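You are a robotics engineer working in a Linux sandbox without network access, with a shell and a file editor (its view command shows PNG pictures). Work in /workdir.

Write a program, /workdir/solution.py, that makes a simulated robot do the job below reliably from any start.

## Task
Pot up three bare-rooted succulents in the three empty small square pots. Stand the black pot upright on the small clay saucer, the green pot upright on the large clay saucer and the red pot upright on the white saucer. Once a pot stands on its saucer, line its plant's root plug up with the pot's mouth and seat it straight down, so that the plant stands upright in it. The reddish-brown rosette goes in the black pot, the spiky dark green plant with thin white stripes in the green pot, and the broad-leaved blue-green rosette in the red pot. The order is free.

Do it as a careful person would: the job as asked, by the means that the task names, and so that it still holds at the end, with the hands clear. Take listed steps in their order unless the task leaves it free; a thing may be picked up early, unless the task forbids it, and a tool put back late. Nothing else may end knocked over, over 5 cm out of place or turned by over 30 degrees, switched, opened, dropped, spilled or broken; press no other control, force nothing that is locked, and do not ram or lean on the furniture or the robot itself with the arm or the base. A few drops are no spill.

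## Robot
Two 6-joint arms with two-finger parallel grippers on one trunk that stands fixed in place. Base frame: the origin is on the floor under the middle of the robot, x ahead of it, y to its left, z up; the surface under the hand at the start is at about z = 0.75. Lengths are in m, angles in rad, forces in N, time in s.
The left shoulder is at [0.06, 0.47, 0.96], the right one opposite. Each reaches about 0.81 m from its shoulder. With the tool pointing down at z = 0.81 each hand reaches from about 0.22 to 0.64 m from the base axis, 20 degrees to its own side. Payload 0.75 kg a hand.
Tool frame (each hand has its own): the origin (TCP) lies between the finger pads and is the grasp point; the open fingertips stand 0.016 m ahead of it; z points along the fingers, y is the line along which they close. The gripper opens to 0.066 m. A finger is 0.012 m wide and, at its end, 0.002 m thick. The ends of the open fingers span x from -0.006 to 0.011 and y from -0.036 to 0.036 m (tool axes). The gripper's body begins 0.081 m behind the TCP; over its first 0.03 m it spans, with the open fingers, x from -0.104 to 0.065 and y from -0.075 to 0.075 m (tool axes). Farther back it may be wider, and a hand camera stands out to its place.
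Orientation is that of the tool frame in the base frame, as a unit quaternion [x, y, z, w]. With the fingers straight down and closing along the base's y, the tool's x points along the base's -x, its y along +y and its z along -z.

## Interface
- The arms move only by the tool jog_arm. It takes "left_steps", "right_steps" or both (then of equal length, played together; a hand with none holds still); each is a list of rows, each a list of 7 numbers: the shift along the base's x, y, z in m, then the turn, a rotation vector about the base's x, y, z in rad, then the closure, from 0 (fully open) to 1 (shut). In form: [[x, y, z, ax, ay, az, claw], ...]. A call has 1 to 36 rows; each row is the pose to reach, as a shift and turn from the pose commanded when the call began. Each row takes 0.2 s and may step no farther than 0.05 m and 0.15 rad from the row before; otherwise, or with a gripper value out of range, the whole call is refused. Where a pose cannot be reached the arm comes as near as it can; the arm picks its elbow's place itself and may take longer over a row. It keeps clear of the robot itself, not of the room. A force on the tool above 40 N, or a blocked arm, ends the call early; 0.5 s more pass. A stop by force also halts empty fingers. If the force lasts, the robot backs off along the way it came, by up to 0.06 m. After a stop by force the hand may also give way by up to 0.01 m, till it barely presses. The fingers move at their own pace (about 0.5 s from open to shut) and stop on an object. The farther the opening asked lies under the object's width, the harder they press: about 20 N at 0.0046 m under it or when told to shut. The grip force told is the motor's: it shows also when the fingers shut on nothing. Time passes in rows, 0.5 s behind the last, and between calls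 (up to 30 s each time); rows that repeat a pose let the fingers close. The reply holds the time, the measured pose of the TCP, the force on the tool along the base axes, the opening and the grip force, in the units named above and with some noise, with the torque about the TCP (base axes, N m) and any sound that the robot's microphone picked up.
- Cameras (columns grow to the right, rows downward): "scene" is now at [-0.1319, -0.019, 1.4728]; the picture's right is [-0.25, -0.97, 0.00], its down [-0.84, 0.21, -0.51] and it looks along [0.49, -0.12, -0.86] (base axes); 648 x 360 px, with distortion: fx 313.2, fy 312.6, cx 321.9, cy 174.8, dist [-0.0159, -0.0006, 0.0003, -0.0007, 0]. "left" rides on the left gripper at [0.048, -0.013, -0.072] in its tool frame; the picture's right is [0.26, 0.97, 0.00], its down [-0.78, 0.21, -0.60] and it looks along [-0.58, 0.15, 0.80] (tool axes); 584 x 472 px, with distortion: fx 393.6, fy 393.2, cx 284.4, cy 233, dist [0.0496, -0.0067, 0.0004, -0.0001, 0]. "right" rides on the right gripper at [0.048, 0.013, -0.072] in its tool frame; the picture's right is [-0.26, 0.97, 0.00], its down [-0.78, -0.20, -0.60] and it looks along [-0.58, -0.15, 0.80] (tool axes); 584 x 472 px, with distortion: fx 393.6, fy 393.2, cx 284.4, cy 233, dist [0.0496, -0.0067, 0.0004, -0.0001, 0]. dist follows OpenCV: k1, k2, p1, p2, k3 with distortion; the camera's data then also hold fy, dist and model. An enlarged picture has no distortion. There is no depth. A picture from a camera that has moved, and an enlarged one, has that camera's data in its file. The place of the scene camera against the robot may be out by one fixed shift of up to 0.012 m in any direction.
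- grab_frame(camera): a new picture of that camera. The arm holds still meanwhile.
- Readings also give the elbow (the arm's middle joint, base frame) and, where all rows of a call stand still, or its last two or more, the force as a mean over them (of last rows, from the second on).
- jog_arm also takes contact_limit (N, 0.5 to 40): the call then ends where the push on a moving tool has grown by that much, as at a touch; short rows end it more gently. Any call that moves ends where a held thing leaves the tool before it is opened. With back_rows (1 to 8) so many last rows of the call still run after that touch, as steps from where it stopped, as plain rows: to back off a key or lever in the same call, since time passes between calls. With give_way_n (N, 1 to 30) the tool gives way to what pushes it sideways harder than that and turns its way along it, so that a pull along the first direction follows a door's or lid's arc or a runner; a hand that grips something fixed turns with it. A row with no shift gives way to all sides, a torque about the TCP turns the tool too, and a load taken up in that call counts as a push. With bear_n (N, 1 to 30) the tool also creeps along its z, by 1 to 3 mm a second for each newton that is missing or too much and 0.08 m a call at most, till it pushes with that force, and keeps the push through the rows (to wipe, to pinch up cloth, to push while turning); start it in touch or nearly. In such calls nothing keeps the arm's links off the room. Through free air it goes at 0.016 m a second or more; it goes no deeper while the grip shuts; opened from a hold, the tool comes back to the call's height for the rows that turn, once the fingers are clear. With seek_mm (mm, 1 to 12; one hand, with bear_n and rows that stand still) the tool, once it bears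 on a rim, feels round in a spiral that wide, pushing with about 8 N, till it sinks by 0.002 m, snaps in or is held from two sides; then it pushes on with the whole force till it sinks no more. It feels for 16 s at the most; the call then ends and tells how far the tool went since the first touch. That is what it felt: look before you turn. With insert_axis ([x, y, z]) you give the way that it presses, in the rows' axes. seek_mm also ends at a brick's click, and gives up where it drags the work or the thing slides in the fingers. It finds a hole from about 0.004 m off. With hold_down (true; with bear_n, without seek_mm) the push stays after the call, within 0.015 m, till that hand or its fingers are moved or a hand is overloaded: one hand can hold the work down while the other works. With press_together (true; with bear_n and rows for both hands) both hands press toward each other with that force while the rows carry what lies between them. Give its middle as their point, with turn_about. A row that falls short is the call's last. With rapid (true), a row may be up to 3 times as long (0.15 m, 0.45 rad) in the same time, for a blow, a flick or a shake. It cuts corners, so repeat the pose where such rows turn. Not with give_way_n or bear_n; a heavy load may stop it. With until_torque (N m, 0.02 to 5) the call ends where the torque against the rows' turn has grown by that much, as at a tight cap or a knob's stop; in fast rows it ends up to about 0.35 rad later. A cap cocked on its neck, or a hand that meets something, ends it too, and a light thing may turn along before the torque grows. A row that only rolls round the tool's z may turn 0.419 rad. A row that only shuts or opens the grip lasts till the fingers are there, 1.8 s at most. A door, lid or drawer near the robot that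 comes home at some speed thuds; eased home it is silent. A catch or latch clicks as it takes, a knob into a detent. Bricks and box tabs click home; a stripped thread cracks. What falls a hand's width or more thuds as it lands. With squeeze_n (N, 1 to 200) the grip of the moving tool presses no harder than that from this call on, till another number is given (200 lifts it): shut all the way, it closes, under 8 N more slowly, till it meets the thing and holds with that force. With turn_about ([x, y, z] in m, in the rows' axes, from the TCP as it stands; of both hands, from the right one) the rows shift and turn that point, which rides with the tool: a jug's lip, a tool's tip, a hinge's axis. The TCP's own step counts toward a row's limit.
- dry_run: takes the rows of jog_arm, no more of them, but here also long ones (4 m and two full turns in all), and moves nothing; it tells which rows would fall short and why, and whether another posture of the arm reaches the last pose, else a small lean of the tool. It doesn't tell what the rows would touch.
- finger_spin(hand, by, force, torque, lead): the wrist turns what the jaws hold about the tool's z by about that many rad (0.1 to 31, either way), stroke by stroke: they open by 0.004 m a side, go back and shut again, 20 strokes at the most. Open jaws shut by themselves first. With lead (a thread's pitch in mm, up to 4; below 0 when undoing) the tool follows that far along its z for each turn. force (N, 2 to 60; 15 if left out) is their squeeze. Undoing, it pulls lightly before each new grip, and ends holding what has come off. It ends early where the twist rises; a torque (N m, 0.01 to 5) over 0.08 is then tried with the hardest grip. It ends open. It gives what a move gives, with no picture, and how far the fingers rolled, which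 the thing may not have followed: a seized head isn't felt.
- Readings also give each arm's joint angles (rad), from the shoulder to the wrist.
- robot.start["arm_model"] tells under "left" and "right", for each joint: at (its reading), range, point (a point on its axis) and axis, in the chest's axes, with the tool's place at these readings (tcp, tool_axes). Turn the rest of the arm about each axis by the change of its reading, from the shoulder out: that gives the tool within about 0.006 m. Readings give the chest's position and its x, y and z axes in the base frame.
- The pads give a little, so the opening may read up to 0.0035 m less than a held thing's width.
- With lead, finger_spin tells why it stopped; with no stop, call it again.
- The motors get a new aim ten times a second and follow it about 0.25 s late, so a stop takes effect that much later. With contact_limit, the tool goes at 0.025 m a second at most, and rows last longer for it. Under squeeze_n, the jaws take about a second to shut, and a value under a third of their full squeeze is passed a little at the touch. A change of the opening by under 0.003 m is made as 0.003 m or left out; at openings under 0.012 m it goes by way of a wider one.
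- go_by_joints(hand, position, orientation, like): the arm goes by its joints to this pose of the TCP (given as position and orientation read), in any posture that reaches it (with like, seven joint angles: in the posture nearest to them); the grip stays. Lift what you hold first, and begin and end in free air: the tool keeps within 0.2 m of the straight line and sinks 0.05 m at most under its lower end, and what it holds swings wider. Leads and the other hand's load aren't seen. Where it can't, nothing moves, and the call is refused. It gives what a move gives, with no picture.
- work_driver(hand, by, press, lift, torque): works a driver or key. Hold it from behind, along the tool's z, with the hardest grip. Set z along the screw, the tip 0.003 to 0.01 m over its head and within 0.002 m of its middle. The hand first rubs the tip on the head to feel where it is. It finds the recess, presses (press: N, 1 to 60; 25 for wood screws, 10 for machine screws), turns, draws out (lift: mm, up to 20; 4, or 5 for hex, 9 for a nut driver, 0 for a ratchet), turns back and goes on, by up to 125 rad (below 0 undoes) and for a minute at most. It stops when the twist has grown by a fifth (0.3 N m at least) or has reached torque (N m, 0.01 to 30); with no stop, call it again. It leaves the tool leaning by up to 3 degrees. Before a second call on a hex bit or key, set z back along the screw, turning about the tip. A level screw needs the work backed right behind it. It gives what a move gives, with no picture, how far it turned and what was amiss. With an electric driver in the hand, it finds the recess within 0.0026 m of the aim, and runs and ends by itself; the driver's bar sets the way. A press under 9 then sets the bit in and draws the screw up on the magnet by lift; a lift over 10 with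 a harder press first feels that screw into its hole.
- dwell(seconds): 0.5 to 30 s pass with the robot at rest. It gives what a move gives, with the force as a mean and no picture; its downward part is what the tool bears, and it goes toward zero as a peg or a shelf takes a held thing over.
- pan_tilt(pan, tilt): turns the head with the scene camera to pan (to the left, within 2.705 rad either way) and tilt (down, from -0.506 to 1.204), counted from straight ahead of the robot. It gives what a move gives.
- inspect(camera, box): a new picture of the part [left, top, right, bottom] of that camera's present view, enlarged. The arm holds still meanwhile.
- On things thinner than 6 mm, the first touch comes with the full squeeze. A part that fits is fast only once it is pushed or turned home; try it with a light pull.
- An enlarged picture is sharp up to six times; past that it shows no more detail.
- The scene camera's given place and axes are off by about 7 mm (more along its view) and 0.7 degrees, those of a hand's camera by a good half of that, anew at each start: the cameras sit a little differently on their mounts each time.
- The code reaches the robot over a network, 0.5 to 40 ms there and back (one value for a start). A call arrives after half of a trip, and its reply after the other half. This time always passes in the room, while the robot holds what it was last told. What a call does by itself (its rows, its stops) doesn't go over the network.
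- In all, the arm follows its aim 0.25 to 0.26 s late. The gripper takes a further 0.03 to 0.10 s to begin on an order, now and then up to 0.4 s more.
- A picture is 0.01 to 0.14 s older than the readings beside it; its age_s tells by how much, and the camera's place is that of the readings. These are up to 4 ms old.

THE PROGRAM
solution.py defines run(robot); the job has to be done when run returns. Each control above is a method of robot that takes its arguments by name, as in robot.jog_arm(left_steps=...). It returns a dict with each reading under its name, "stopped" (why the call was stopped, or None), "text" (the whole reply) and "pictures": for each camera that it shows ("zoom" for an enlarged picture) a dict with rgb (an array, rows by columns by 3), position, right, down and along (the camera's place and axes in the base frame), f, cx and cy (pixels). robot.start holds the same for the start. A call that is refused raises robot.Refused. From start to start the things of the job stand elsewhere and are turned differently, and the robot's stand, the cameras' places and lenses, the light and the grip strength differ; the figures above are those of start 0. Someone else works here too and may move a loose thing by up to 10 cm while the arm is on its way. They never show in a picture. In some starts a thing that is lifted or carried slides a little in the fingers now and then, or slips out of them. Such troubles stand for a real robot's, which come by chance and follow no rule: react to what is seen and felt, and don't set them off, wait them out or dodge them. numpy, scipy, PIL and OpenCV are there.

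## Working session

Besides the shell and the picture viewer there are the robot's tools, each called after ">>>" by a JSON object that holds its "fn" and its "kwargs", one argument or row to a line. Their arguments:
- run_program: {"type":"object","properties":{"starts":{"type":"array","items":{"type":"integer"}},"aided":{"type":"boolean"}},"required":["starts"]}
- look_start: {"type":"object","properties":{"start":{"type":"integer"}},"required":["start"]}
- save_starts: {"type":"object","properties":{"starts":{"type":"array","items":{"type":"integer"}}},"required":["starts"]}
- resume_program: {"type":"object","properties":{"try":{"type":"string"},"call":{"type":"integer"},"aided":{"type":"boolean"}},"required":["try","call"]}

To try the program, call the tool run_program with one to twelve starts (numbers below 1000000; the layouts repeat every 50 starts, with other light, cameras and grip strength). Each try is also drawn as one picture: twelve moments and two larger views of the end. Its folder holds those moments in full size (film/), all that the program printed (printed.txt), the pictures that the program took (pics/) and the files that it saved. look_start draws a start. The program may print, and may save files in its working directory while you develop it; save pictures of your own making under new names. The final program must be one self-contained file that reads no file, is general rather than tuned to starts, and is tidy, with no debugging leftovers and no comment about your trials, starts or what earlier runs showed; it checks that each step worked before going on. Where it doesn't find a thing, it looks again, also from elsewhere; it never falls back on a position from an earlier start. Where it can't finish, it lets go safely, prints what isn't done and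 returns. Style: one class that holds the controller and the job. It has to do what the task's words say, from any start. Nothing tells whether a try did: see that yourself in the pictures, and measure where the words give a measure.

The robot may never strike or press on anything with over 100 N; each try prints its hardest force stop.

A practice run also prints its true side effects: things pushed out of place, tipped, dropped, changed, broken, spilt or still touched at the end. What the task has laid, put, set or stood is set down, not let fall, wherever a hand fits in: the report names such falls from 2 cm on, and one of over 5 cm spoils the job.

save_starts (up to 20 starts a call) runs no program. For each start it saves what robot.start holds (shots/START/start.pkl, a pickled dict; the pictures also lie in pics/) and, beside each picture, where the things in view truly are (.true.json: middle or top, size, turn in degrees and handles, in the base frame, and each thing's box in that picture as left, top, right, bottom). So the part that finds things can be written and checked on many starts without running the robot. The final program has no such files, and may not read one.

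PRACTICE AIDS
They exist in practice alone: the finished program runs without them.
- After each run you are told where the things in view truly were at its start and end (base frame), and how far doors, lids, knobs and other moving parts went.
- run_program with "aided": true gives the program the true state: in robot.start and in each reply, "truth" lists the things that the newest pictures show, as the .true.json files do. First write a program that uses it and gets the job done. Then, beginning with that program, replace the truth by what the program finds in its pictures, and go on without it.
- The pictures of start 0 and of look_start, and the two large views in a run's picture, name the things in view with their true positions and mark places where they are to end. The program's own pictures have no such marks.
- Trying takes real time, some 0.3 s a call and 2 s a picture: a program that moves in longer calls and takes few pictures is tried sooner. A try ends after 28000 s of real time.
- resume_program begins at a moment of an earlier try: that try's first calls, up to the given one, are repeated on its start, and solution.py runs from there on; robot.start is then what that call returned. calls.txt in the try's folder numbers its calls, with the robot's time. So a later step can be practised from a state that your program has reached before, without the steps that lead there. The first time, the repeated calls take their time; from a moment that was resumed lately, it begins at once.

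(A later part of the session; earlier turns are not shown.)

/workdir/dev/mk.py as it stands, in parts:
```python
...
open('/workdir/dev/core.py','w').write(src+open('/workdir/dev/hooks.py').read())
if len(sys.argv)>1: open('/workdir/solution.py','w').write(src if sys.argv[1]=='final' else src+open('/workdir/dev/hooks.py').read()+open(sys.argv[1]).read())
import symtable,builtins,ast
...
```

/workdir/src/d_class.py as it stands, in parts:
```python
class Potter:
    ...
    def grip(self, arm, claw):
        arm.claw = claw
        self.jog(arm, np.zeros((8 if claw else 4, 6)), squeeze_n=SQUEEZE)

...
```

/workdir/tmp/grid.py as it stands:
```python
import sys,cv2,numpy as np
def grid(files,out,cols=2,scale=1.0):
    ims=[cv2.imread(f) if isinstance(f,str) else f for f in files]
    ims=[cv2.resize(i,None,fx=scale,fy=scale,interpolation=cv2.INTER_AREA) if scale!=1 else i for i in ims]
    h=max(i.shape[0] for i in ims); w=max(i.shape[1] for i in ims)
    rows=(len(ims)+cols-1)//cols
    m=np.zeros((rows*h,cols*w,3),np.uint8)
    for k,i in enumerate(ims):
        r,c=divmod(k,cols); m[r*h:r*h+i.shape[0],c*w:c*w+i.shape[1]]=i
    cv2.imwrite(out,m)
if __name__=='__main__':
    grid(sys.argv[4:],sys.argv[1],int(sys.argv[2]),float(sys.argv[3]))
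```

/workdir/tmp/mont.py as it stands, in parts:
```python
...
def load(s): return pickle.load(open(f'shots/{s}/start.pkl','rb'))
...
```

```bash
cd /workdir && python3 dev/lg.py 019_start55 0 400 x | cut -c1-330; cat runs/019_start55/printed.txt | tail -20
```

```text
0 SURVEY
16 FOUND wS[3.5 -0.5 0|0] lS[6.5 -0.3 0.0|0] sS[10.6 1.3 0.0|0] rP[1.2 0.2 0.0|-1] gP[6.2 1.0 0.0|-1] bP[10.5 3.2 0.0|-1] ECH[4.4 0.6 -0.1|-1] HAW[8.2 1.5 0|-1] HOU[11.7 2.9 0|-1]
16 PICK rP right cost 0.19 side 0 pitch 0.05 rel yaw -27 [0.342, -0.373, 0.779] yaw -7.0 tilt 0 foot 0.75
27 GRIP 1.0 48.1
29 PLACE rP right cost 0.19 side 0 pitch 0.05 rel yaw -24 [0.34, -0.374, 0.793] yaw -8.0 tilt 0 foot 0.764
40 RELEASE [0.443, -0.19, 0.784] yaw 36.0 tilt 2 foot 0.754
41 GRIP 0 66.1
42 PLACED rP right cost 0.19 side 0 pitch 0.05 rel yaw 1 [0.442, -0.19, 0.783] yaw 35.0 tilt 0 foot 0.754
42 SURVEY
46 FOUND wS[5.6 -7.6 0|0] lS[7.9 -7.2 0.0|0] sS[11.2 -5.7 0.0|0] rP[6.5 -7.9 -0.1|1|t1/0] gP[7.7 -6.3 0.0|-1] bP[11.2 -4.1 0.0|-1] ECH[6.3 -6.8 -0.1|-0] HAW[9.4 -5.8 0|-1] HOU[12.2 -4.4 0|-1]
46 PICK ECH right cost 0.13 side 0 pitch 0.05 rel yaw -51 [0.272, -0.14, 0.797] yaw 6.0 tilt 0 foot 0.75
59 GRIP 1.0 49.7
61 PLACE ECH right cost 0.13 side 0 pitch 0.05 rel yaw -50 [0.272, -0.143, 0.811] yaw 7.0 tilt 1 foot 0.763
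62 BACKOUT ECH right cost 0.13 side 0 pitch 0.05 rel yaw -7 [0.458, -0.173, 0.777] yaw 103.0 tilt 78 foot 0.739
63 GRIP 0 66.1
64 SURVEY
74 FOUND wS[4.9 -6.5 0|0] lS[7.8 -7.1 -0.2|0] sS[10 -5.9 0.0|0] rP[8.9 -8.6 -4.0|-1] gP[7.3 -6.4 0.2|-0] bP[10 -4.7 0.0|-1] ECH MISSING HAW[8.8 -6.0 0|-1] HOU[10.7 -5.1 0|-1]
74 PICK rP right cost 0.11 side 0 pitch 0.05 rel yaw -24 [0.458, -0.227, 0.783] yaw 7.0 tilt 0 foot 0.754
88 BACKOUT rP right cost 0.11 side 0 pitch 0.05 rel yaw -24 [0.448, -0.221, 0.785] yaw 16.0 tilt 6 foot 0.754
89 GRIP 0 66.1
90 SURVEY
98 FOUND wS[7.5 -10.6 0|0] lS[10.9 -10.4 -0.2|0] sS[14.8 -9.0 0.0|0] rP[11.0 -12.3 -4.3|-1|t1/0] gP[9.9 -8.6 0.2|-1] bP[14.6 -6.9 0.0|-1] ECH MISSING HAW[12.3 -8.5 0|-1] HOU[15.9 -7.4 0|-1]
98 PICK rP right cost 0.15 side 1 pitch 0.05 rel yaw 73 [0.448, -0.219, 0.783] yaw 15.0 tilt 0 foot 0.754
112 GRIP 1.0 47.7
114 PLACE rP right cost 0.15 side 1 pitch 0.05 rel yaw 74 [0.445, -0.22, 0.797] yaw 16.0 tilt 0 foot 0.768
124 RELEASE [0.431, -0.17, 0.784] yaw -53.0 tilt 2 foot 0.754
125 GRIP 0 65.7
126 PLACED rP right cost 0.15 side 1 pitch 0.05 rel yaw -1 [0.426, -0.163, 0.783] yaw -55.0 tilt 0 foot 0.754
126 SURVEY
139 FOUND wS MISSING lS[13.3 -11.6 -0.6|0] sS[17.6 -10 0.0|0] rP[11.3 -12.9 -1.5|-0|t1/0] gP[11.7 -9.7 0|-1] bP[17.3 -7.7 0.0|-1] ECH MISSING HAW[14.3 -9.4 -0.1|-1] HOU[18.7 -8.1 0|-2]
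139 PICK bP left cost 0.25 side 1 pitch 0.05 rel yaw 98 [0.248, 0.324, 0.779] yaw 62.0 tilt 0 foot 0.75
141 BACKOUT bP left cost 0.25 side 1 pitch 0.05 rel yaw 98 [0.285, 0.242, 0.779] yaw 63.0 tilt 0 foot 0.75
142 GRIP 0 66.1
143 SURVEY
162 FOUND wS MISSING lS[11.9 -11.0 -0.6|0] sS[14.7 -9.7 0.0|0] rP[10.8 -12.5 -1.6|-0|t1/0] gP[10.5 -9.7 0|-0] bP[13.3 -9.3 0.0|-1] ECH MISSING HAW[12.6 -9.5 -0.1|-1] HOU[15.7 -8.3 0|-1]
162 PICK bP left cost 0.14 side 0 pitch 0.05 rel yaw 17 [0.285, 0.242, 0.779] yaw 63.0 tilt 0 foot 0.75
174 GRIP 1.0 48.2
176 PLACE bP left cost 0.14 side 0 pitch 0.05 rel yaw 16 [0.283, 0.244, 0.792] yaw 63.0 tilt 0 foot 0.763
189 RELEASE [0.399, 0.34, 0.789] yaw 69.0 tilt 1 foot 0.76
190 GRIP 0 66.1
191 PLACED bP left cost 0.14 side 0 pitch 0.05 rel yaw 0 [0.397, 0.34, 0.787] yaw 69.0 tilt 0 foot 0.758
191 SURVEY
203 FOUND wS MISSING lS[10.5 -10.5 -0.5|0] sS[12.1 -9.3 0|0] rP[10.5 -12.0 -1.7|0|t1/0] gP[9.5 -9.9 0|-0] bP[13.0 -8.2 -0.4|-1|t1/0] ECH MISSING HAW[11.0 -9.5 0|-1] HOU[12.8 -8.5 -0.1|-1]
203 PICK HOU left cost 0.37 side 3 pitch 0.05 rel yaw 87 [0.265, 0.421, 0.793] yaw 163.0 tilt 0 foot 0.75
214 GRIP 1.0 46.4
216 PLACE HOU left cost 0.37 side 3 pitch 0.05 rel yaw 86 [0.263, 0.421, 0.806] yaw 163.0 tilt 0 foot 0.762
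234 RELEASE [0.402, 0.343, 0.822] yaw 70 tilt 4 foot 0.777
235 GRIP 0 66.1
236 PLACED HOU left cost 0.37 side 3 pitch 0.05 rel yaw -1 [0.401, 0.343, 0.804] yaw 70 tilt 0 foot 0.761
236 SURVEY
248 FOUND wS MISSING lS[9.9 -10.2 -0.5|0] sS[11.1 -9.0 0|0] rP[10.1 -11.8 -1.7|0|t1/0] gP[8.9 -9.8 0|-0] bP[11.9 -8.3 0.1|-1|t1/0] ECH MISSING HAW[10.3 -9.4 -0.1|-0] HOU[10.7 -9.1 0.3|-1|t1/0]
248 PICK gP left cost 0.55 side 3 pitch 0.25 rel yaw -26 [0.273, 031, 0.779] yaw 88.0 tilt 0 foot 0.75
263 GRIP 1.0 48.2
265 PLACE gP left cost 0.55 side 3 pitch 0.25 rel yaw -25 [0.274, 031, 0.793] yaw 88.0 tilt 0 foot 0.764
278 RELEASE [0.449, 0.05, 0.787] yaw 133.0 tilt 1 foot 0.758
279 GRIP 0 66.1
280 PLACED gP left cost 0.55 side 3 pitch 0.25 rel yaw 0 [0.449, 0.05, 0.787] yaw 133.0 tilt 0 foot 0.758
280 SURVEY
294 FOUND wS MISSING lS[9.2 -9.7 -0.1|0] sS[11.0 -8.5 0|0] rP[9.4 -11.0 -1.2|0|t1/0] gP[9.8 -10 -0.4|-1|t1/0] bP[11.8 -7.8 0.2|-1|t1/0] ECH MISSING HAW[10 -8.9 0|-0] HOU[10.6 -8.7 0.4|-1|t1/0]
294 PICK HAW left cost 0.54 side 1 pitch 0.45 rel yaw 84 [0.294, 0.106, 0.803] yaw -62.0 tilt 0 foot 0.75
306 GRIP 1.0 42.5
308 PLACE HAW left cost 0.54 side 1 pitch 0.45 rel yaw 84 [0.295, 0.108, 0.816] yaw -60 tilt 1 foot 0.762
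324 RELEASE [0.449, 0.047, 0.835] yaw -137.0 tilt 3 foot 0.78
325 GRIP 0 66.1
326 PLACED HAW left cost 0.54 side 1 pitch 0.45 rel yaw -1 [0.443, 0.047, 0.814] yaw -128.0 tilt 0 foot 0.761
326 SURVEY
339 FOUND wS MISSING lS[9.3 -9.4 -0.1|0] sS[11.1 -8.2 0|0] rP[9.5 -10.7 -1.2|0|t1/0] gP[10.6 -9.7 -0.5|-1|t1/0] bP[11.2 -7.8 0.6|-2|t1/0] ECH MISSING HAW[10.2 -10.1 -0.2|-1|t1/0] HOU[11.9 -7.1 -1.5|-1|t1/0]
   STOP 62 stopped in row 12 (right hand): the held thing left the tool; the commanded pose is now th
the right arm was stopped: stopped in row 12 (right hand): the held thing left the tool; the commanded pose is now the measured one
the red pot is not where it should be
the black pot is not where it should be
Not done: the red pot
Not done: the blue-green rosette
```

```bash
cd /workdir && python3 dev/lg.py 019_start54 79 106 vm | cut -c1-260; python3 dev/lg.py 019_start54 141 175 vm | cut -c1-260; ls runs/019_start54 | head -100 | tr '\n' ' '; ls runs/019_start54/film
```

```text
79 s: rP 188 0.84 [2.4 -4.4 -0.1|0|t1/0]
79 s77: gP 188 0.76 [3.2 -3.2 0.0|-1]; bP 188 0.68 [7.1 -4.1 -0.6|-1|t1/0]; ECH 179 0.76 [0.9 -2.7 0|-1]; HAW 306 0.50 [4.8 -2.6 0.1|-0]; HOU 178 0.71 [8.2 -3.1 0|-1]
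79 FOUND wS[1.2 -4.3 0.1|0] lS[3.8 -4.7 -0.2|0] sS[6.4 -4.3 0|0] rP[2.4 -4.4 -0.1|0|t1/0] gP[3.1 -3.2 0.0|-1] bP[7.0 -4.1 -0.5|-1|t1/0] ECH[0.9 -2.7 0|-1] HAW[4.8 -2.6 0.1|-0] HOU[8.2 -3.1 0|-1]
79 PICK ECH right cost 0.21 side 0 pitch 0.05 rel yaw 121 [0.251, -0.207, 0.797] yaw 175.0 tilt 0 foot 0.75
81 R [-38.8 225.3 -115.8] err [0.9 -0.9 0.9 -0.3 0.4 -0.5] w 66.0
82 r: F 66 0.53 ; gP 133 0.88 [3.0 -3.4 0.1|-1]; ECH 247 0.56 [0.5 -2.4 -0.3|-1]; HAW 29 0.62 [4.5 -2.8 0.1|-0]
83 R [-35.8 5.1 -39.2] err [0. -1.7 -2.1 -0.2 0.1 0.6] w 66.0
84 R [-0. 1.7 2.1] err [-0.5 0.5 1. 0.1 -0.1 0.1] w 66.0
85 r: F 66 0.59 ; gP 122 0.90 [2.6 -3.5 0.2|-1]; ECH 238 0.65 [0 -2.2 -0.7|-2]
86 R [-1.2 0.8 -10. ] err [0.6 0.7 -0.2 0.2 0.1 -0.3] w 66.0
87 r: F 66 0.59 ; gP 113 0.91 [2.5 -3.5 0.3|-1]; ECH 238 0.67 [-0.1 -2.6 -1.0|-1|t1/0]
88 R [-3.7 -0.7 -61.3] err [0.7 -0.6 0.7 -0. 0.1 -0.3] w 66.0
89 r: F 66 0.53 ; gP 23 1.00 [2.5 -3.5 0.3|-1]; ECH 234 0.67 [-1.1 -3.3 -1.5|-1|t1/0]
90 GRIP 1.0 49.8
91 R [0. 0. 15.] err [-1.2 -0.1 -0.1 0.1 -0.3 0.1] w 48.5
92 r: F 37 0.48 ; gP 37 1.00 [2.2 -3.6 0.4|-1]; ECH 197 0.45 [-1.2 -0.4 4.1|5|t4/14]
92 PLACE ECH right cost 0.21 side 0 pitch 0.05 rel yaw 122 [0.252, -0.207, 0.811] yaw 170 tilt 14 foot 0.754
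93 R [0. 0. 10.] err [-0.3 -0.3 -0.7 -0.4 0.4 0.1] w 48.5
95 R [113.1 -30.9 69.8] err [-0.8 0.5 -0.2 -1.1 0.5 0.2] w 48.5
96 r: F 43 0.86 ; wS 29 0.96 [0.2 -4.8 0.1|0]; lS 31 0.94 [3.1 -5.3 -0.2|0]; rP 138 0.46 [1.8 -4.8 0.1|-0|t1/0]; ECH 176 0.38 [4.5 -4.1 2.4|7|t4/12]
96 BACKOUT ECH right cost 0.21 side 0 pitch 0.05 rel yaw -8 [0.362, -0.237, 0.888] yaw 23.0 tilt 12 foot 0.833
98 R [-103.3 26.8 -65.9] err [0.9 -0.5 0.1 -0.4 0.8 -0.3] w 48.5
99 R [-0.9 0.5 -20.1] err [1. -0.3 0.2 -0.2 0.3 -0.1] w 48.2
99 RELEASE [0.262, -0.209, 0.804] yaw 168.0 tilt 10 foot 0.75
100 GRIP 0 66.0
101 R [8.9 0.5 77.7] err [-1.8 0.1 -0.3 0. 0.1 0.5] w 66.0
101 SURVEY
103 R [65.4 -226.1 142.3] err [0.2 0.5 -0.2 -0.5 0.7 -0.2] w 66.0
104 s: wS 205 0.82 [0.2 -4.9 0.1|0]; lS 205 0.96 [3.1 -5.3 -0.2|0]; sS 95 0.93 [5.9 -4.9 0|0]
105 s: rP 188 0.84 [1.6 -5.0 -0.2|-0|t1/0]
105 s104: gP 188 0.76 [2.2 -3.6 0.4|-1]; bP 188 0.69 [6.7 -4.6 -0.6|-1|t1/0]
106 s: ECH 169 0.20 [-19.7 -1.2 0.0|3]; ECH 171 0.60 [-4.5 -3.0 10.0|-1|t3/0]
106 s104: HAW 305 0.49 [3.9 -2.9 0.1|-0]; HOU 178 0.68 [7.9 -3.4 0|-1]
106 FOUND wS[0 -4.8 0.1|0] lS[2.9 -5.2 -0.2|0] sS[5.8 -4.8 0|0] rP[1.3 -4.9 -0.2|-0|t1/0] gP[2.0 -3.5 0.4|-1] bP[6.5 -4.6 -0.6|-1|t1/0] ECH[-4.5 -3.0 10.0|-1|t3/0] HAW[3.9 -2.8 0.1|-0] HOU[7.8 -3.4 0|-1]
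106 PICK HOU left cost 0.25 side 3 pitch 0.05 rel yaw 17 [0.288, 0.31, 0.793] yaw 73.0 tilt 0 foot 0.75

141 s: HOU 106 0.81 [4.2 -4.9 0.1|-2|t1/0]
141 FOUND wS[0 -4.9 0.1|0] lS[2.6 -5.3 -0.2|0] sS[5.0 -4.9 0|0] rP[1.3 -5.1 -0.2|0|t1/0] gP[1.7 -3.8 0.4|-1] bP[6.4 -4.9 0.1|-1|t1/0] ECH[-4.6 -3.3 10.0|-1|t3/0] HAW[3.5 -3.2 0.1|-0] HOU[4.2 -4.9 0.1|-2|t1/0]
141 PICK ECH right cost 0.36 side 2 pitch 0.05 rel yaw -62 [0.272, -0.211, 0.797] yaw 169.0 tilt 0 foot 0.75
142 R [-102.2 239.5 -106.5] err [1.1 -2. 0.5 -0. -0.2 -0.1] w 66.0
143 r: F 66 0.77 ; wS 153 0.94 [0 -4.9 0.1|0]; rP 188 0.94 [1.6 -5.2 -0.7|0|t1/0]; gP 80 0.94 [1.6 -3.7 0.4|-1]; ECH 148 0.58 [0 -5.2 2.1|-1|t2/0]
144 R [37.4 -9.1 -46.1] err [-1. 0.6 0.9 -0. 0.2 -0.2] w 66.0
145 R [1. -0.6 -0.9] err [0. -0.1 -0.9 -0.2 -0.2 0. ] w 66.0
146 r: F 66 0.93 ; wS 107 0.90 [-0.3 -4.9 0.1|0]; rP 188 0.93 [1.5 -5.2 -0.9|0|t1/0]; gP 31 0.88 [1.5 -3.6 0.4|-1]; ECH 100 0.68 [0.6 -5.3 1.0|-0|t2/0]
147 R [1.2 -1.1 -8.2] err [0.2 -0.5 -0.6 -0.1 0.3 -0.1] w 66.0
148 r: F 66 0.93 ; wS 103 0.92 [-0.3 -4.9 0.1|0]; rP 188 0.94 [1.5 -5.2 -0.9|0|t1/0]; gP 25 0.95 [1.5 -3.7 0.4|-1]; ECH 98 0.67 [0.8 -5.4 0.5|-0|t2/0]
149 R [3.5 -2.6 -61.2] err [-0. -0. 0.4 0. 0. 0.1] w 66.0
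150 r: F 66 0.70 ; wS 68 0.59 [-0.3 -4.9 0.1|0]; rP 65 0.96 [1.5 -5.2 -0.8|0|t1/0]; ECH 92 0.75 [0.9 -5.2 -0.5|-0|t2/0]
151 GRIP 1.0 48.2
152 R [0. 0. 15.] err [-0.1 -0.1 -0.6 0. 0. -0.2] w 48.2
153 r: F 11 0.00 ; wS 47 0.39 [-0.3 -5.0 0.1|0]; rP 118 0.96 [1.4 -5.2 -0.8|0|t1/0]; ECH 69 0.76 [2.5 -3.9 1.1|-1|t3/4]
153 PLACE ECH right cost 0.36 side 2 pitch 0.05 rel yaw -63 [0.272, -0.212, 0.813] yaw 167.0 tilt 4 foot 0.763
154 R [0. 0. 40.] err [-0.9 -0.5 0.7 -0.1 0.1 0.1] w 48.2
155 R [89.7 -22.8 27.6] err [0.1 0.7 -1.4 0.2 0.3 -0. ] w 48.2
156 r: F 10 0.00 ; wS 22 1.00 [-0.2 -5.0 0.1|0]; lS 11 0.00 [2.4 -5.3 -0.2|0]; rP 86 0.54 [1.4 -5.0 -0.8|1|t1/0]; ECH 72 0.65 [1.0 -5.8 0.6|-0|t1/3]
157 R [0. 0. 5.] err [-0.1 -0.2 -0.6 -0.2 0.2 -0. ] w 48.2
158 R [29.4 -49.8 0.6] err [1.3 0.5 0.2 0.3 0. -0.3] w 48.2
159 R [-1.3 -0.5 -10.2] err [-0.5 -0.6 1.7 0. 0.1 0.4] w 48.2
160 r: F 11 0.00 ; wS 41 1.00 [-0.2 -4.9 0.1|0]; rP 56 0.52 [1.3 -4.3 -0.7|1|t1/0]; ECH 69 0.53 [0.5 -5.3 2.1|0|t1/3]
161 s: wS 161 1.00 [-0.2 -5.1 0.1|0]; rP 136 0.89 [1.5 -5.1 -0.5|0|t1/0]; ECH 101 0.74 [-0.2 -4.2 1.6|1|t1/3]
162 R [1.5 -0.2 -11.4] err [-2.3 -0.6 -3.1 -0.3 0.3 -0.1] w 48.2
163 R [2.3 0.6 3.1] err [0.3 1.7 1.6 0.3 0. -0.1] w 48.2
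164 R [-0.3 -1.7 -1.6] err [0.7 0.1 0.3 -0. -0.3 -0.1] w 48.2
165 r: F 9 0.00 ; wS 40 1.00 [0.1 -5.1 0.1|0]; rP 50 0.50 [1.4 -4.8 -0.3|1|t1/0]; ECH 66 0.48 [-1.3 -4.5 3.3|2|t0/2]
166 R [-0.2 -0.7 -16. ] err [-0.4 -0.9 0.5 0.1 -0. 0.2] w 48.2
167 r: F 8 0.00 ; wS 40 1.00 [0.1 -5.1 0.1|0]; rP 46 0.46 [3.2 -2.6 -0.2|1|t2/0]; ECH 60 0.51 [-1.9 -4.1 1.1|1|t2/2]
168 R [1.9 4. -19.2] err [-0.2 -0.4 0.1 -0.1 0. 0. ] w 48.2
169 R [0.2 0.4 -6.1] err [0.3 0.3 -0.3 -0.1 0.1 -0.1] w 48.2
169 RELEASE [0.395, -0.283, 0.823] yaw -152.0 tilt 1 foot 0.776
170 GRIP 0 66.0
171 R [-7.2 4.6 77.7] err [-0.7 0.1 0.5 0.3 -0.2 -0. ] w 66.0
171 PLACED ECH right cost 0.36 side 2 pitch 0.05 rel yaw 1 [0.386, -0.287, 0.783] yaw -158.0 tilt 76 foot 0.737
171 SURVEY
172 R [-56. -155. 121.6] err [0.4 0.3 -0.1 -0.3 -0.1 0.1] w 66.0
173 s: wS 190 0.92 [0.1 -5.1 0.1|0]; lS 205 0.96 [2.6 -5.3 -0.2|0]; sS 96 0.86 [5.0 -4.9 0|0]
174 s: rP 83 0.28 [-12.2 -11.4 5.0|9|t2/79]; rP 110 0.45 [-12.4 1.9 2.2|3|t10/79]
175 s: rP 188 0.55 [251.2 -2.8 1.0|-23|t0/79]; rP 188 0.55 [251.2 -2.8 1.0|-23|t0/79]
175 s173: gP 188 0.76 [1.7 -3.8 0.4|-1]; bP 75 0.79 [6.3 -4.9 0.1|-1|t2/0]
calls.txt film film.png log.txt pics printed.txt solution.py tap.pkl v005.jpg v006.jpg v007.jpg v008.jpg v009.jpg v010.jpg v011.jpg v012.jpg v013.jpg v014.jpg v015.jpg v016.jpg v018.jpg v021.jpg v025.jpg v028.jpg v031.jpg v034.jpg v038.jpg v039.jpg v041.jpg v048.jpg v049.jpg v050.jpg v052.jpg v054.jpg v056.jpg v058.jpg v061.jpg v064.jpg v066.jpg v067.jpg v071.jpg v077.jpg v078.jpg v079.jpg v082.jpg v085.jpg v087.jpg v089.jpg v092.jpg v096.jpg v104.jpg v105.jpg v106.jpg v108.jpg v111.jpg v114.jpg v116.jpg v119.jpg v122.jpg v126.jpg v127.jpg v129.jpg v133.jpg v139.jpg v140.jpg v141.jpg v143.jpg v146.jpg v148.jpg v150.jpg v153.jpg v156.jpg v160.jpg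 v161.jpg v165.jpg v167.jpg v173.jpg v174.jpg v175.jpg v176.jpg v177.jpg v178.jpg v179.jpg v180.jpg v181.jpg v184.jpg v186.jpg v188.jpg v192.jpg v195.jpg v199.jpg v201.jpg v202.jpg v204.jpg v211.jpg v212.jpg v213.jpg v214.jpg v215.jpg v216.jpg 00_0s.png
01_35s.png
02_72s.png
03_98s.png
04_139s.png
05_187s.png
06_248s.png
07_303s.png
08_409s.png
09_499s.png
10_592s.png
11_621s.png
```

```bash
cd /workdir && R=runs/019_start54; python3 tmp/grid.py tmp/a.jpg 3 0.8 $R/v089.jpg $R/v092.jpg $R/v096.jpg $R/v161.jpg $R/v167.jpg $R/v174.jpg; sed -n 165,174p $R/calls.txt | cut -c1-400
```

```text
165 332.1 s grab_frame
166 334.7 s jog_arm
167 334.7 s grab_frame
168 337.5 s jog_arm
169 339.2 s jog_arm
170 340.8 s jog_arm
171 344.4 s jog_arm
172 348.2 s jog_arm
173 348.3 s grab_frame
174 348.6 s inspect
```

View /workdir/tmp/a.jpg

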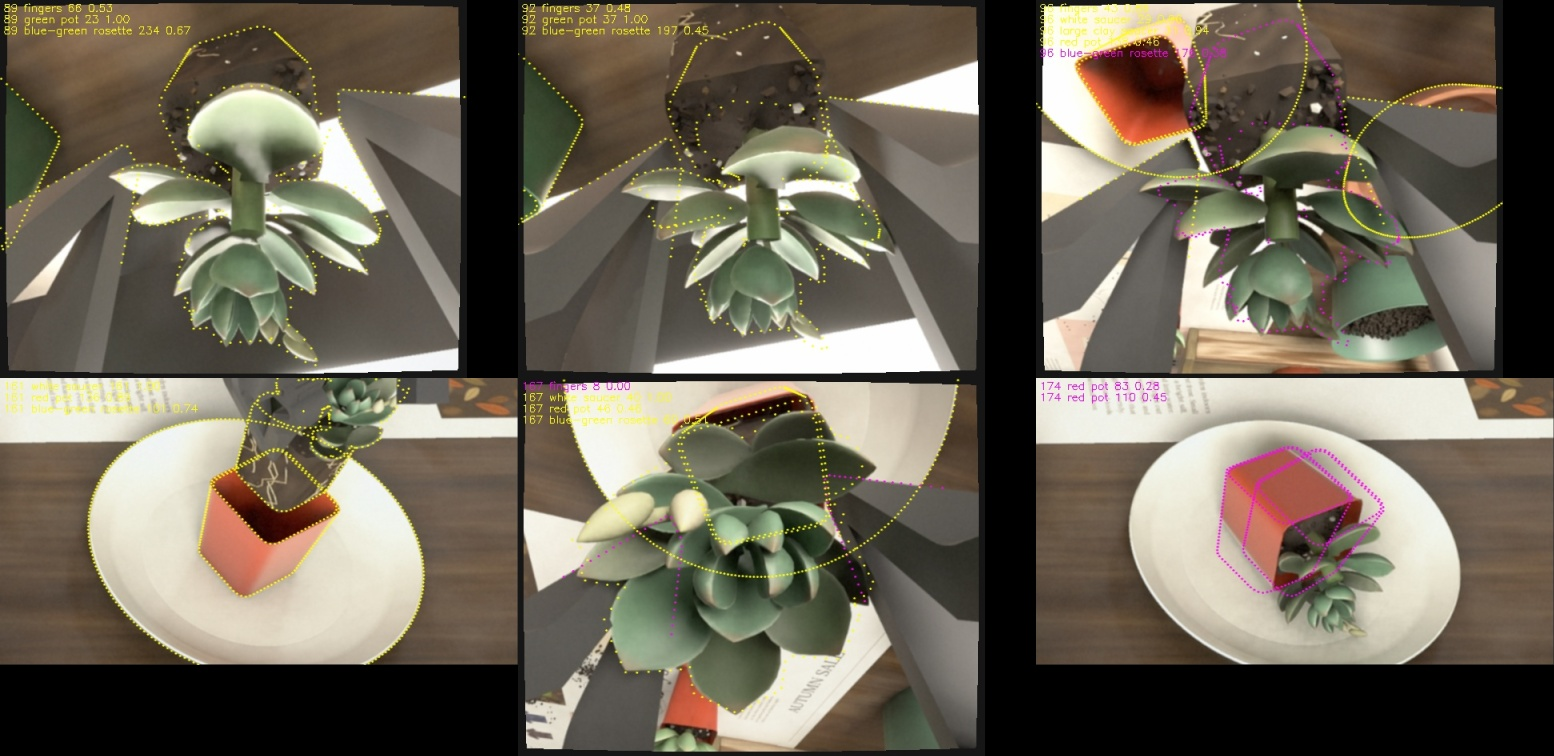

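```bash
cd /workdir && cat > dev/tr.py <<'E'
"""true poses along calls: python3 dev/tr.py RUN first last name..."""
import sys,glob,pickle,numpy as np
run=glob.glob('/workdir/runs/'+sys.argv[1])[0]; a,b=int(sys.argv[2]),int(sys.argv[3])
N={'sS':'plant saucer','lS':'clay saucer','wS':'white saucer','bP':'red houseleek nursery pot','gP':'zebra haworthia nursery pot','rP':'blue echeveria nursery pot','HOU':'red houseleek','HAW':'zebra haworthia','ECH':'blue echeveria'}
st,calls=pickle.load(open(run+'/tap.pkl','rb'))
for n in range(a,min(b,len(calls))+1):
    name,kw,r=calls[n-1]
    if name!='jog_arm': continue
    h='left' if 'left_steps' in kw else 'right'
    out='%d %s %s w%.1f'%(n,h[0],np.round(np.array(r[h+'_position'])*1e3).astype(int),r[h+'_gripper_width']*1e3)
    for k in sys.argv[4:]:
        t=[t for t in r.get('truth',[]) if t['name']==N[k]]
        if t: t=t[0]; out+=' | %s %s y%.0f t%.0f f%.0f'%(k,np.round(np.array(t['centre'])*1e3).astype(int),t['yaw'],t['tilt'],t['foot_top_z'][0]*1e3)
    if 'sound' in r.get('text','').lower() or 'heard' in r.get('text','').lower(): out+=' SND '+[l for l in r['text'].split('\n') if 'sound' in l.lower() or 'heard' in l.lower()][0][:80]
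    print(out)
E
python3 dev/tr.py 019_start54 162 172 ECH rP wS; python3 dev/tr.py 019_start54 88 101 ECH;  python3 dev/tr.py 019_start55 56 64 ECH rP wS; python3 dev/tr.py 019_start55 118 127 ECH rP wS
```

```text
162 r [ 392 -280  869] w48.2 | ECH [ 390 -286  861] y-153 t2 f812 | rP [ 394 -288  783] y-62 t0 f754 | wS [ 395 -288  761] y-91 t0 f750
163 r [ 395 -278  874] w48.2 | ECH [ 392 -284  866] y-153 t2 f817 | rP [ 394 -288  783] y-62 t0 f754 | wS [ 395 -288  761] y-91 t0 f750
164 r [ 395 -279  873] w48.2 | ECH [ 393 -285  864] y-153 t2 f816 | rP [ 394 -288  783] y-62 t0 f754 | wS [ 395 -288  761] y-91 t0 f750
166 r [ 395 -281  857] w48.2 | ECH [ 392 -287  849] y-153 t2 f800 | rP [ 394 -288  783] y-62 t0 f754 | wS [ 395 -288  761] y-91 t0 f750
168 r [ 396 -277  838] w48.2 | ECH [ 394 -284  830] y-152 t1 f782 | rP [ 395 -287  783] y-62 t0 f754 | wS [ 395 -288  761] y-91 t0 f750
169 r [ 396 -276  832] w48.2 | ECH [ 395 -283  823] y-152 t1 f776 | rP [ 396 -287  783] y-62 t0 f754 | wS [ 395 -288  761] y-91 t0 f750
170 r [ 397 -277  831] w66.0 | ECH [ 386 -287  783] y-158 t76 f737 | rP [ 408 -284  780] y-68 t79 f749 | wS [ 395 -288  761] y-91 t0 f750
171 r [ 389 -272  910] w66.0 | ECH [ 386 -287  783] y-158 t76 f737 | rP [ 408 -284  780] y-68 t79 f749 | wS [ 395 -288  761] y-91 t0 f750
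172 r [ 338 -432 1031] w66.0 | ECH [ 386 -287  783] y-158 t76 f737 | rP [ 408 -284  780] y-68 t79 f749 | wS [ 395 -288  761] y-91 t0 f750
88 r [ 250 -199  807] w66.0 | ECH [ 251 -207  797] y175 t0 f750
90 r [ 249 -200  805] w49.8 | ECH [ 251 -207  797] y175 t1 f750
91 r [ 248 -200  820] w48.5 | ECH [ 252 -207  811] y170 t14 f754
93 r [ 247 -200  829] w48.5 | ECH [ 252 -207  820] y170 t14 f764
94 r [ 331 -220  881] w48.5 | ECH [ 334 -230  871] y62 t13 f815
95 r [ 362 -228  899] w48.5 | ECH [ 362 -237  888] y23 t12 f833
97 r [ 285 -209  850] w48.5 | ECH [ 289 -216  840] y131 t11 f786
98 r [ 258 -203  832] w48.5 | ECH [ 262 -209  823] y168 t10 f769
99 r [ 258 -203  812] w48.2 | ECH [ 262 -209  804] y168 t10 f750
100 r [ 257 -204  810] w66.0 | ECH [ 272 -211  797] y169 t0 f750
101 r [ 264 -203  888] w66.0 | ECH [ 272 -211  797] y169 t0 f750
56 r [ 272 -145  811] w66.1 | ECH [ 272 -140  797] y6 t0 f750 | rP [ 442 -190  783] y35 t0 f754 | wS [ 444 -190  761] y-14 t0 f750
57 r [ 270 -144  808] w66.1 | ECH [ 272 -140  797] y6 t0 f750 | rP [ 442 -190  783] y35 t0 f754 | wS [ 444 -190  761] y-14 t0 f750
59 r [ 269 -144  807] w49.7 | ECH [ 272 -141  797] y6 t1 f750 | rP [ 442 -190  783] y35 t0 f754 | wS [ 444 -190  761] y-14 t0 f750
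60 r [ 269 -146  820] w49.7 | ECH [ 272 -143  811] y7 t1 f763 | rP [ 442 -190  783] y35 t0 f754 | wS [ 444 -190  761] y-14 t0 f750
62 r [ 409 -147  894] w21.4 | ECH [ 458 -173  777] y103 t78 f739 | rP [ 458 -227  783] y7 t0 f754 | wS [ 445 -191  761] y-14 t0 f750
63 r [ 409 -147  894] w66.1 | ECH [ 458 -173  777] y103 t78 f739 | rP [ 458 -227  783] y7 t0 f754 | wS [ 445 -191  761] y-14 t0 f750
64 r [ 406 -150  962] w66.1 | ECH [ 458 -173  777] y103 t78 f739 | rP [ 458 -227  783] y7 t0 f754 | wS [ 445 -191  761] y-14 t0 f750
118 r [ 435 -179  841] w47.7 | ECH [ 426 -129  781] y104 t84 f732 | rP [ 436 -178  814] y-54 t2 f784 | wS [ 433 -171  761] y-14 t0 f750
121 r [ 431 -172  832] w47.7 | ECH [ 421 -122  781] y110 t85 f735 | rP [ 431 -170  805] y-53 t2 f775 | wS [ 426 -158  761] y-15 t0 f750
123 r [ 430 -171  817] w47.7 | ECH [ 418 -121  782] y132 t82 f737 | rP [ 430 -170  789] y-53 t2 f759 | wS [ 423 -154  761] y-16 t0 f750
124 r [ 431 -171  811] w47.7 | ECH [ 418 -119  782] y172 t81 f739 | rP [ 431 -170  784] y-53 t2 f754 | wS [ 423 -151  761] y-16 t0 f750
125 r [ 431 -171  808] w65.7 | ECH [ 412 -108  782] y-177 t80 f739 | rP [ 426 -163  783] y-55 t0 f754 | wS [ 417 -139  761] y-17 t0 f750
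126 r [ 428 -169  844] w65.7 | ECH [ 412 -108  782] y-177 t80 f739 | rP [ 426 -163  783] y-55 t0 f754 | wS [ 417 -139  761] y-17 t0 f750
127 r [ 428 -169  853] w65.7 | ECH [ 412 -108  782] y-177 t80 f739 | rP [ 426 -163  783] y-55 t0 f754 | wS [ 417 -139  761] y-17 t0 f750
```

```bash
cd /workdir && cat > solution.py <<'E'
import numpy as np
def show(tag, r):
    out = tag + ' w%.1f f%.1f' % (r['right_gripper_width']*1e3, r['right_finger_force']) if 'right_gripper_width' in r else tag
    for t in r.get('truth', []):
        if t['name'] in ('blue echeveria', 'blue echeveria nursery pot'):
            out += ' | %s y%.0f t%.0f f%.0f' % (np.round(np.array(t['centre'])*1e3), t['yaw'], t['tilt'], t['foot_top_z'][0]*1e3)
    print(out)
def run(robot):
    print(list(robot.start.keys()))
    show('start', robot.start)
    robot.inspect(camera='scene', box=[400, 120, 560, 230]); show('pic', robot.grab_frame(camera='right'))
    for w in (46, 49, 52, 55, 58, 62, 66):
        r = robot.jog_arm(right_steps=[[0, 0, 0, 0, 0, 0, 1 - w/66]]*2); show('open %d' % w, r)
        robot.inspect(camera='scene', box=[400, 120, 560, 230]); robot.grab_frame(camera='right')
E
```

```text
(no output)
```

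>>> {"fn": "resume_program", "kwargs": {
  "try": "019_start54",
  "call": 169,
  "aided": true
}}

```text
start 54: the program ran to its end; ended at 346 s after 23 calls; force stops 0; side effects: none; picture: runs/020_start54/film.png
truly, at the start (base frame, m): red houseleek nursery pot middle [0.283, 0.076, 0.779], turned 20.0 degrees; pot saucer top [0.412, 0.138, 0.758], turned -85.0 degrees; zebra haworthia nursery pot middle [0.272, -0.105, 0.779], turned -81.0 degrees; clay saucer top [0.433, -0.07, 0.758], turned 115.0 degrees; blue echeveria nursery pot middle [0.353, -0.452, 0.779], turned -70.0 degrees; saucer top [0.395, -0.288, 0.754], turned -91.0 degrees; red houseleek middle [0.288, 0.31, 0.793], turned 73.0 degrees; zebra haworthia middle [0.268, -0.019, 0.803], turned -94.0 degrees; blue echeveria middle [0.251, -0.207, 0.797], turned 175.0 degrees; pot red top [0.353, -0.452, 0.753], turned -70.0 degrees; clay saucer middle [0.433, -0.07, 0.764], turned 115.0 degrees; plant saucer middle [0.412, 0.138, 0.76], turned -85.0 degrees; white saucer middle [0.395, -0.288, 0.761], turned -91.0 degrees; metal scoop middle [0.545, 0.2, 0.771], turned 82.0 degrees; potting mix tub middle [0.625, -0.015, 0.785], turned -90.0 degrees; spoon middle [0.622, 0.2, 0.759], turned -84.0 degrees
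truly, at the end (base frame, m): red houseleek nursery pot middle [0.414, 0.14, 0.787], turned 48.0 degrees; pot saucer top [0.412, 0.138, 0.758], turned -85.0 degrees; zebra haworthia nursery pot middle [0.272, -0.105, 0.779], turned -81.0 degrees; clay saucer top [0.433, -0.07, 0.758], turned 115.0 degrees; blue echeveria nursery pot middle [0.4, -0.286, 0.783], turned -67.0 degrees; saucer top [0.395, -0.288, 0.754], turned -91.0 degrees; red houseleek middle [0.417, 0.139, 0.804], turned 48.0 degrees; pot spare top [0.414, 0.14, 0.761], turned 48.0 degrees; zebra haworthia middle [0.268, -0.019, 0.803], turned -94.0 degrees; blue echeveria middle [0.395, -0.284, 0.804], turned -157.0 degrees; pot red top [0.4, -0.286, 0.757], turned -67.0 degrees; white saucer middle [0.395, -0.288, 0.761], turned -91.0 degrees; clay saucer middle [0.433, -0.07, 0.764], turned 115.0 degrees; green echeveria middle [0.655, -0.281, 0.801], turned -89.0 degrees; green echeveria nursery pot middle [0.658, -0.279, 0.779], turned -89.0 degrees; watering jug middle [0.585, 0.485, 0.822], turned 110.0 degrees
['stopped', 'text', 'time_s', 'left_position', 'left_orientation', 'left_wrist_force', 'left_wrist_torque', 'left_gripper_width', 'left_finger_force', 'left_joint angles', 'left_elbow', 'right_position', 'right_orientation', 'right_wrist_force', 'right_wrist_torque', 'right_gripper_width', 'right_finger_force', 'right_joint angles', 'right_elbow', "right joints allow a turn about the tool's z of", 'chest position', 'chest axes', 'head pan, tilt', 'truth', 'pictures', 'arm_model']
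start w48.2 f5.7 | [ 396. -287.  783.] y-62 t0 f754 | [ 395. -283.  823.] y-152 t1 f776
pic | [ 396. -287.  783.] y-62 t0 f754 | [ 395. -283.  823.] y-152 t1 f776
open 46 w48.2 f6.3 | [ 396. -287.  783.] y-62 t0 f754 | [ 395. -283.  823.] y-152 t1 f775
open 49 w48.2 f5.5 | [ 396. -287.  783.] y-62 t0 f754 | [ 394. -283.  823.] y-152 t1 f775
open 52 w52.1 f0.1 | [ 400. -286.  783.] y-67 t0 f754 | [ 395. -284.  804.] y-157 t0 f757
open 55 w55.1 f0.0 | [ 400. -286.  783.] y-67 t0 f754 | [ 395. -284.  804.] y-157 t0 f757
open 58 w58.1 f0.0 | [ 400. -286.  783.] y-67 t0 f754 | [ 395. -284.  804.] y-157 t0 f757
open 62 w62.0 f0.0 | [ 400. -286.  783.] y-67 t0 f754 | [ 395. -284.  804.] y-157 t0 f757
open 66 w66.0 f0.1 | [ 400. -286.  783.] y-67 t0 f754 | [ 395. -284.  804.] y-157 t0 f757
```

```bash
cd /workdir && cat > dev/replay.py <<'E'
"""python3 dev/replay.py RUN first last squeeze : writes solution.py that repeats these calls"""
import sys,glob,pickle
run=glob.glob('/workdir/runs/'+sys.argv[1])[0]; a,b=int(sys.argv[2]),int(sys.argv[3]); sq=float(sys.argv[4])
st,calls=pickle.load(open(run+'/tap.pkl','rb'))
L=[]
for n in range(a,b+1):
    name,kw,r=calls[n-1]; kw=dict(kw)
    if 'squeeze_n' in kw: kw['squeeze_n']=sq
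    L.append((n,name,kw))
open('/workdir/solution.py','w').write('import numpy as np\nL=%r\n'%L+'''
def run(robot):
    for n,name,kw in L:
        r=getattr(robot,name)(**kw)
        if name!='jog_arm': continue
        h='left' if 'left_steps' in kw else 'right'
        out='%d w%.1f f%.1f %s'%(n,r[h+'_gripper_width']*1e3,r[h+'_finger_force'],(r['stopped'] or '')[:60])
        for t in r.get('truth', []):
            if t['name'] in NAMES: out += ' | %s y%.0f t%.0f f%.0f' % (np.round(np.array(t['centre'])*1e3), t['yaw'], t['tilt'], t['foot_top_z'][0]*1e3)
        print(out)
NAMES='''+repr(sys.argv[5:] or ['blue echeveria'])+'\n')
E
python3 dev/replay.py 019_start55 58 62 20; python3 - <<'E'
import pickle
st,c=pickle.load(open('/workdir/runs/019_start55/tap.pkl','rb'))
print(c[61][2]['text']); print(len(c[61][1]['right_steps'])); print(c[58][2]['text'][:900])
E
```

```text
time_s: 117.2
left_position: [0.3296, 0.4386, 1.0239]
left_orientation: [0.049, 0.999, 0.001, -0.01]
left_wrist_force: [0.4, 0.4, -0.1]
left_wrist_torque: [-0.04, 0.0, 0.02]
left_gripper_width: 0.0661
left_finger_force: 0.0
left_joint angles: [0.117, -0.267, 0.0, 1.976, -0.002, 1.454, 0.019]
left_elbow: [0.039, 0.473, 1.265]
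right_position: [0.4087, -0.1468, 0.8941]
right_orientation: [-0.294, 0.954, 0.058, 0.004]
right_wrist_force: [4.0, 2.7, 1.3]
right_wrist_torque: [-0.22, 0.12, 0.04]
right_gripper_width: 0.0214
right_finger_force: 0.0
right_joint angles: [0.703, 0.457, 0.0, 1.492, 0.113, 1.143, 0.061]
right_elbow: [0.2021, -0.3499, 1.203]
right joints allow a turn about the tool's z of: [2.967, -2.967]
chest position: [0.0001, 0.0001, 0.9601]
chest axes: [[1.0, 0.0, 0.0], [0.0, 1.0, 0.0], [0.0, 0.0, 1.0]]
head pan, tilt: [-0.002, 0.93]
stopped in row 12 (right hand): the held thing left the tool; the commanded pose is now the measured one
13
time_s: 110.1
left_position: [0.3296, 0.4386, 1.024]
left_orientation: [0.049, 0.999, 0.001, -0.01]
left_wrist_force: [0.0, 0.1, 0.4]
left_mean force: [-0.66, -0.07, 0.11]
left_wrist_torque: [0.02, -0.01, 0.0]
left_gripper_width: 0.0661
left_finger_force: 0.1
left_joint angles: [0.117, -0.267, 0.0, 1.976, -0.002, 1.454, 0.019]
left_elbow: [0.039, 0.473, 1.265]
right_position: [0.2694, -0.1445, 0.8067]
right_orientation: [-0.029, 0.999, 0.03, 0.004]
right_wrist_force: [4.7, 5.9, 6.3]
right_mean force: [3.37, 4.47, 5.57]
right_wrist_torque: [-0.18, 0.32, -0.01]
right_gripper_width: 0.0497
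right_finger_force: 5.5
right_joint angles: [0.984, 0.37, 0.0, 1.986, 0.042, 0.733, 0.895]
right_elbow: [0.1511, -0.3332, 1.218]
right joints allow a turn about the tool's z of: [2.094, -3.84]
chest position: [0.0001, 0.0001, 0.9601]
chest axes: [[1.0, 0.0, 0.0001], [0.0, 1.0, 0.0], [-0.0001, 0.0, 1.0]]
h
```

>>> {"fn": "resume_program", "kwargs": {
  "try": "019_start55",
  "call": 57,
  "aided": true
}}

```text
start 55: the program ran to its end; ended at 114 s after 5 calls; force stops 0; side effects: echeveria blue is still touched; picture: runs/021_start55/film.png
truly, at the start (base frame, m): red houseleek nursery pot middle [0.248, 0.324, 0.779], turned 62.0 degrees; pot saucer top [0.401, 0.34, 0.758], turned 113.0 degrees; zebra haworthia nursery pot middle [0.273, -0.031, 0.779], turned 88.0 degrees; clay saucer top [0.45, 0.05, 0.758], turned -12.0 degrees; blue echeveria nursery pot middle [0.342, -0.373, 0.779], turned -7.0 degrees; saucer top [0.444, -0.19, 0.754], turned -14.0 degrees; red houseleek middle [0.265, 0.421, 0.793], turned 163.0 degrees; pot spare top [0.248, 0.324, 0.753], turned 62.0 degrees; zebra haworthia middle [0.294, 0.106, 0.803], turned -62.0 degrees; pot spare top [0.273, -0.031, 0.753], turned 88.0 degrees; blue echeveria middle [0.272, -0.14, 0.797], turned 6.0 degrees; pot red top [0.342, -0.373, 0.753], turned -7.0 degrees; white saucer middle [0.444, -0.19, 0.761], turned -14.0 degrees; clay saucer middle [0.45, 0.05, 0.764], turned -12.0 degrees; plant saucer middle [0.401, 0.34, 0.76], turned 113.0 degrees
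truly, at the end (base frame, m): red houseleek nursery pot middle [0.248, 0.324, 0.779], turned 62.0 degrees; pot saucer top [0.401, 0.34, 0.758], turned 113.0 degrees; zebra haworthia nursery pot middle [0.273, -0.031, 0.779], turned 88.0 degrees; clay saucer top [0.45, 0.05, 0.758], turned -12.0 degrees; blue echeveria nursery pot middle [0.442, -0.19, 0.783], turned 35.0 degrees; saucer top [0.444, -0.19, 0.754], turned -14.0 degrees; red houseleek middle [0.265, 0.421, 0.793], turned 163.0 degrees; pot spare top [0.248, 0.324, 0.753], turned 62.0 degrees; zebra haworthia middle [0.294, 0.106, 0.803], turned -62.0 degrees; pot spare top [0.273, -0.031, 0.753], turned 88.0 degrees; blue echeveria middle [0.41, -0.146, 0.882], turned 36.0 degrees; pot red top [0.442, -0.19, 0.757], turned 35.0 degrees; white saucer middle [0.444, -0.19, 0.761], turned -14.0 degrees; clay saucer middle [0.45, 0.05, 0.764], turned -12.0 degrees; green echeveria middle [0.655, -0.181, 0.801], turned -89.0 degrees; green echeveria nursery pot middle [0.658, -0.179, 0.779], turned -89.0 degrees
59 w47.7 f18.6  | [ 272. -144.  799.] y6 t4 f750
60 w47.7 f17.8  | [ 271. -144.  811.] y7 t4 f762
62 w48.2 f19.3  | [ 410. -146.  882.] y36 t5 f831
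```

```bash
cd /workdir && python3 dev/replay.py 019_start54 90 95 20
```

```text
(no output)
```

>>> {"fn": "resume_program", "kwargs": {
  "try": "019_start54",
  "call": 89,
  "aided": true
}}

```text
start 54: the program ran to its end; ended at 186 s after 6 calls; force stops 0; side effects: echeveria blue is still touched; picture: runs/022_start54/film.png
truly, at the start (base frame, m): red houseleek nursery pot middle [0.283, 0.076, 0.779], turned 20.0 degrees; pot saucer top [0.412, 0.138, 0.758], turned -85.0 degrees; zebra haworthia nursery pot middle [0.272, -0.105, 0.779], turned -81.0 degrees; clay saucer top [0.433, -0.07, 0.758], turned 115.0 degrees; blue echeveria nursery pot middle [0.353, -0.452, 0.779], turned -70.0 degrees; saucer top [0.395, -0.288, 0.754], turned -91.0 degrees; red houseleek middle [0.288, 0.31, 0.793], turned 73.0 degrees; zebra haworthia middle [0.268, -0.019, 0.803], turned -94.0 degrees; blue echeveria middle [0.251, -0.207, 0.797], turned 175.0 degrees; pot red top [0.353, -0.452, 0.753], turned -70.0 degrees; clay saucer middle [0.433, -0.07, 0.764], turned 115.0 degrees; plant saucer middle [0.412, 0.138, 0.76], turned -85.0 degrees; white saucer middle [0.395, -0.288, 0.761], turned -91.0 degrees; metal scoop middle [0.545, 0.2, 0.771], turned 82.0 degrees; potting mix tub middle [0.625, -0.015, 0.785], turned -90.0 degrees; spoon middle [0.622, 0.2, 0.759], turned -84.0 degrees
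truly, at the end (base frame, m): red houseleek nursery pot middle [0.413, 0.139, 0.787], turned 48.0 degrees; pot saucer top [0.412, 0.138, 0.758], turned -85.0 degrees; zebra haworthia nursery pot middle [0.272, -0.105, 0.779], turned -81.0 degrees; clay saucer top [0.433, -0.07, 0.758], turned 115.0 degrees; blue echeveria nursery pot middle [0.394, -0.288, 0.783], turned -62.0 degrees; saucer top [0.395, -0.288, 0.754], turned -91.0 degrees; red houseleek middle [0.288, 0.31, 0.793], turned 73.0 degrees; pot spare top [0.413, 0.139, 0.761], turned 48.0 degrees; zebra haworthia middle [0.268, -0.019, 0.803], turned -94.0 degrees; blue echeveria middle [0.364, -0.235, 0.89], turned 28.0 degrees; pot red top [0.394, -0.288, 0.757], turned -62.0 degrees; white saucer middle [0.395, -0.288, 0.761], turned -91.0 degrees; clay saucer middle [0.433, -0.07, 0.764], turned 115.0 degrees; green echeveria middle [0.655, -0.281, 0.801], turned -89.0 degrees; green echeveria nursery pot middle [0.658, -0.279, 0.779], turned -89.0 degrees; watering jug middle [0.585, 0.485, 0.822], turned 110.0 degrees
90 w48.2 f18.3  | [ 251. -206.  798.] y175 t4 f749
91 w48.2 f18.6  | [ 250. -207.  812.] y175 t4 f762
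93 w48.2 f19.1  | [ 249. -208.  821.] y175 t4 f772
94 w48.2 f18.6  | [ 334. -227.  873.] y68 t5 f823
95 w48.2 f18.9  | [ 364. -235.  890.] y28 t4 f840
```

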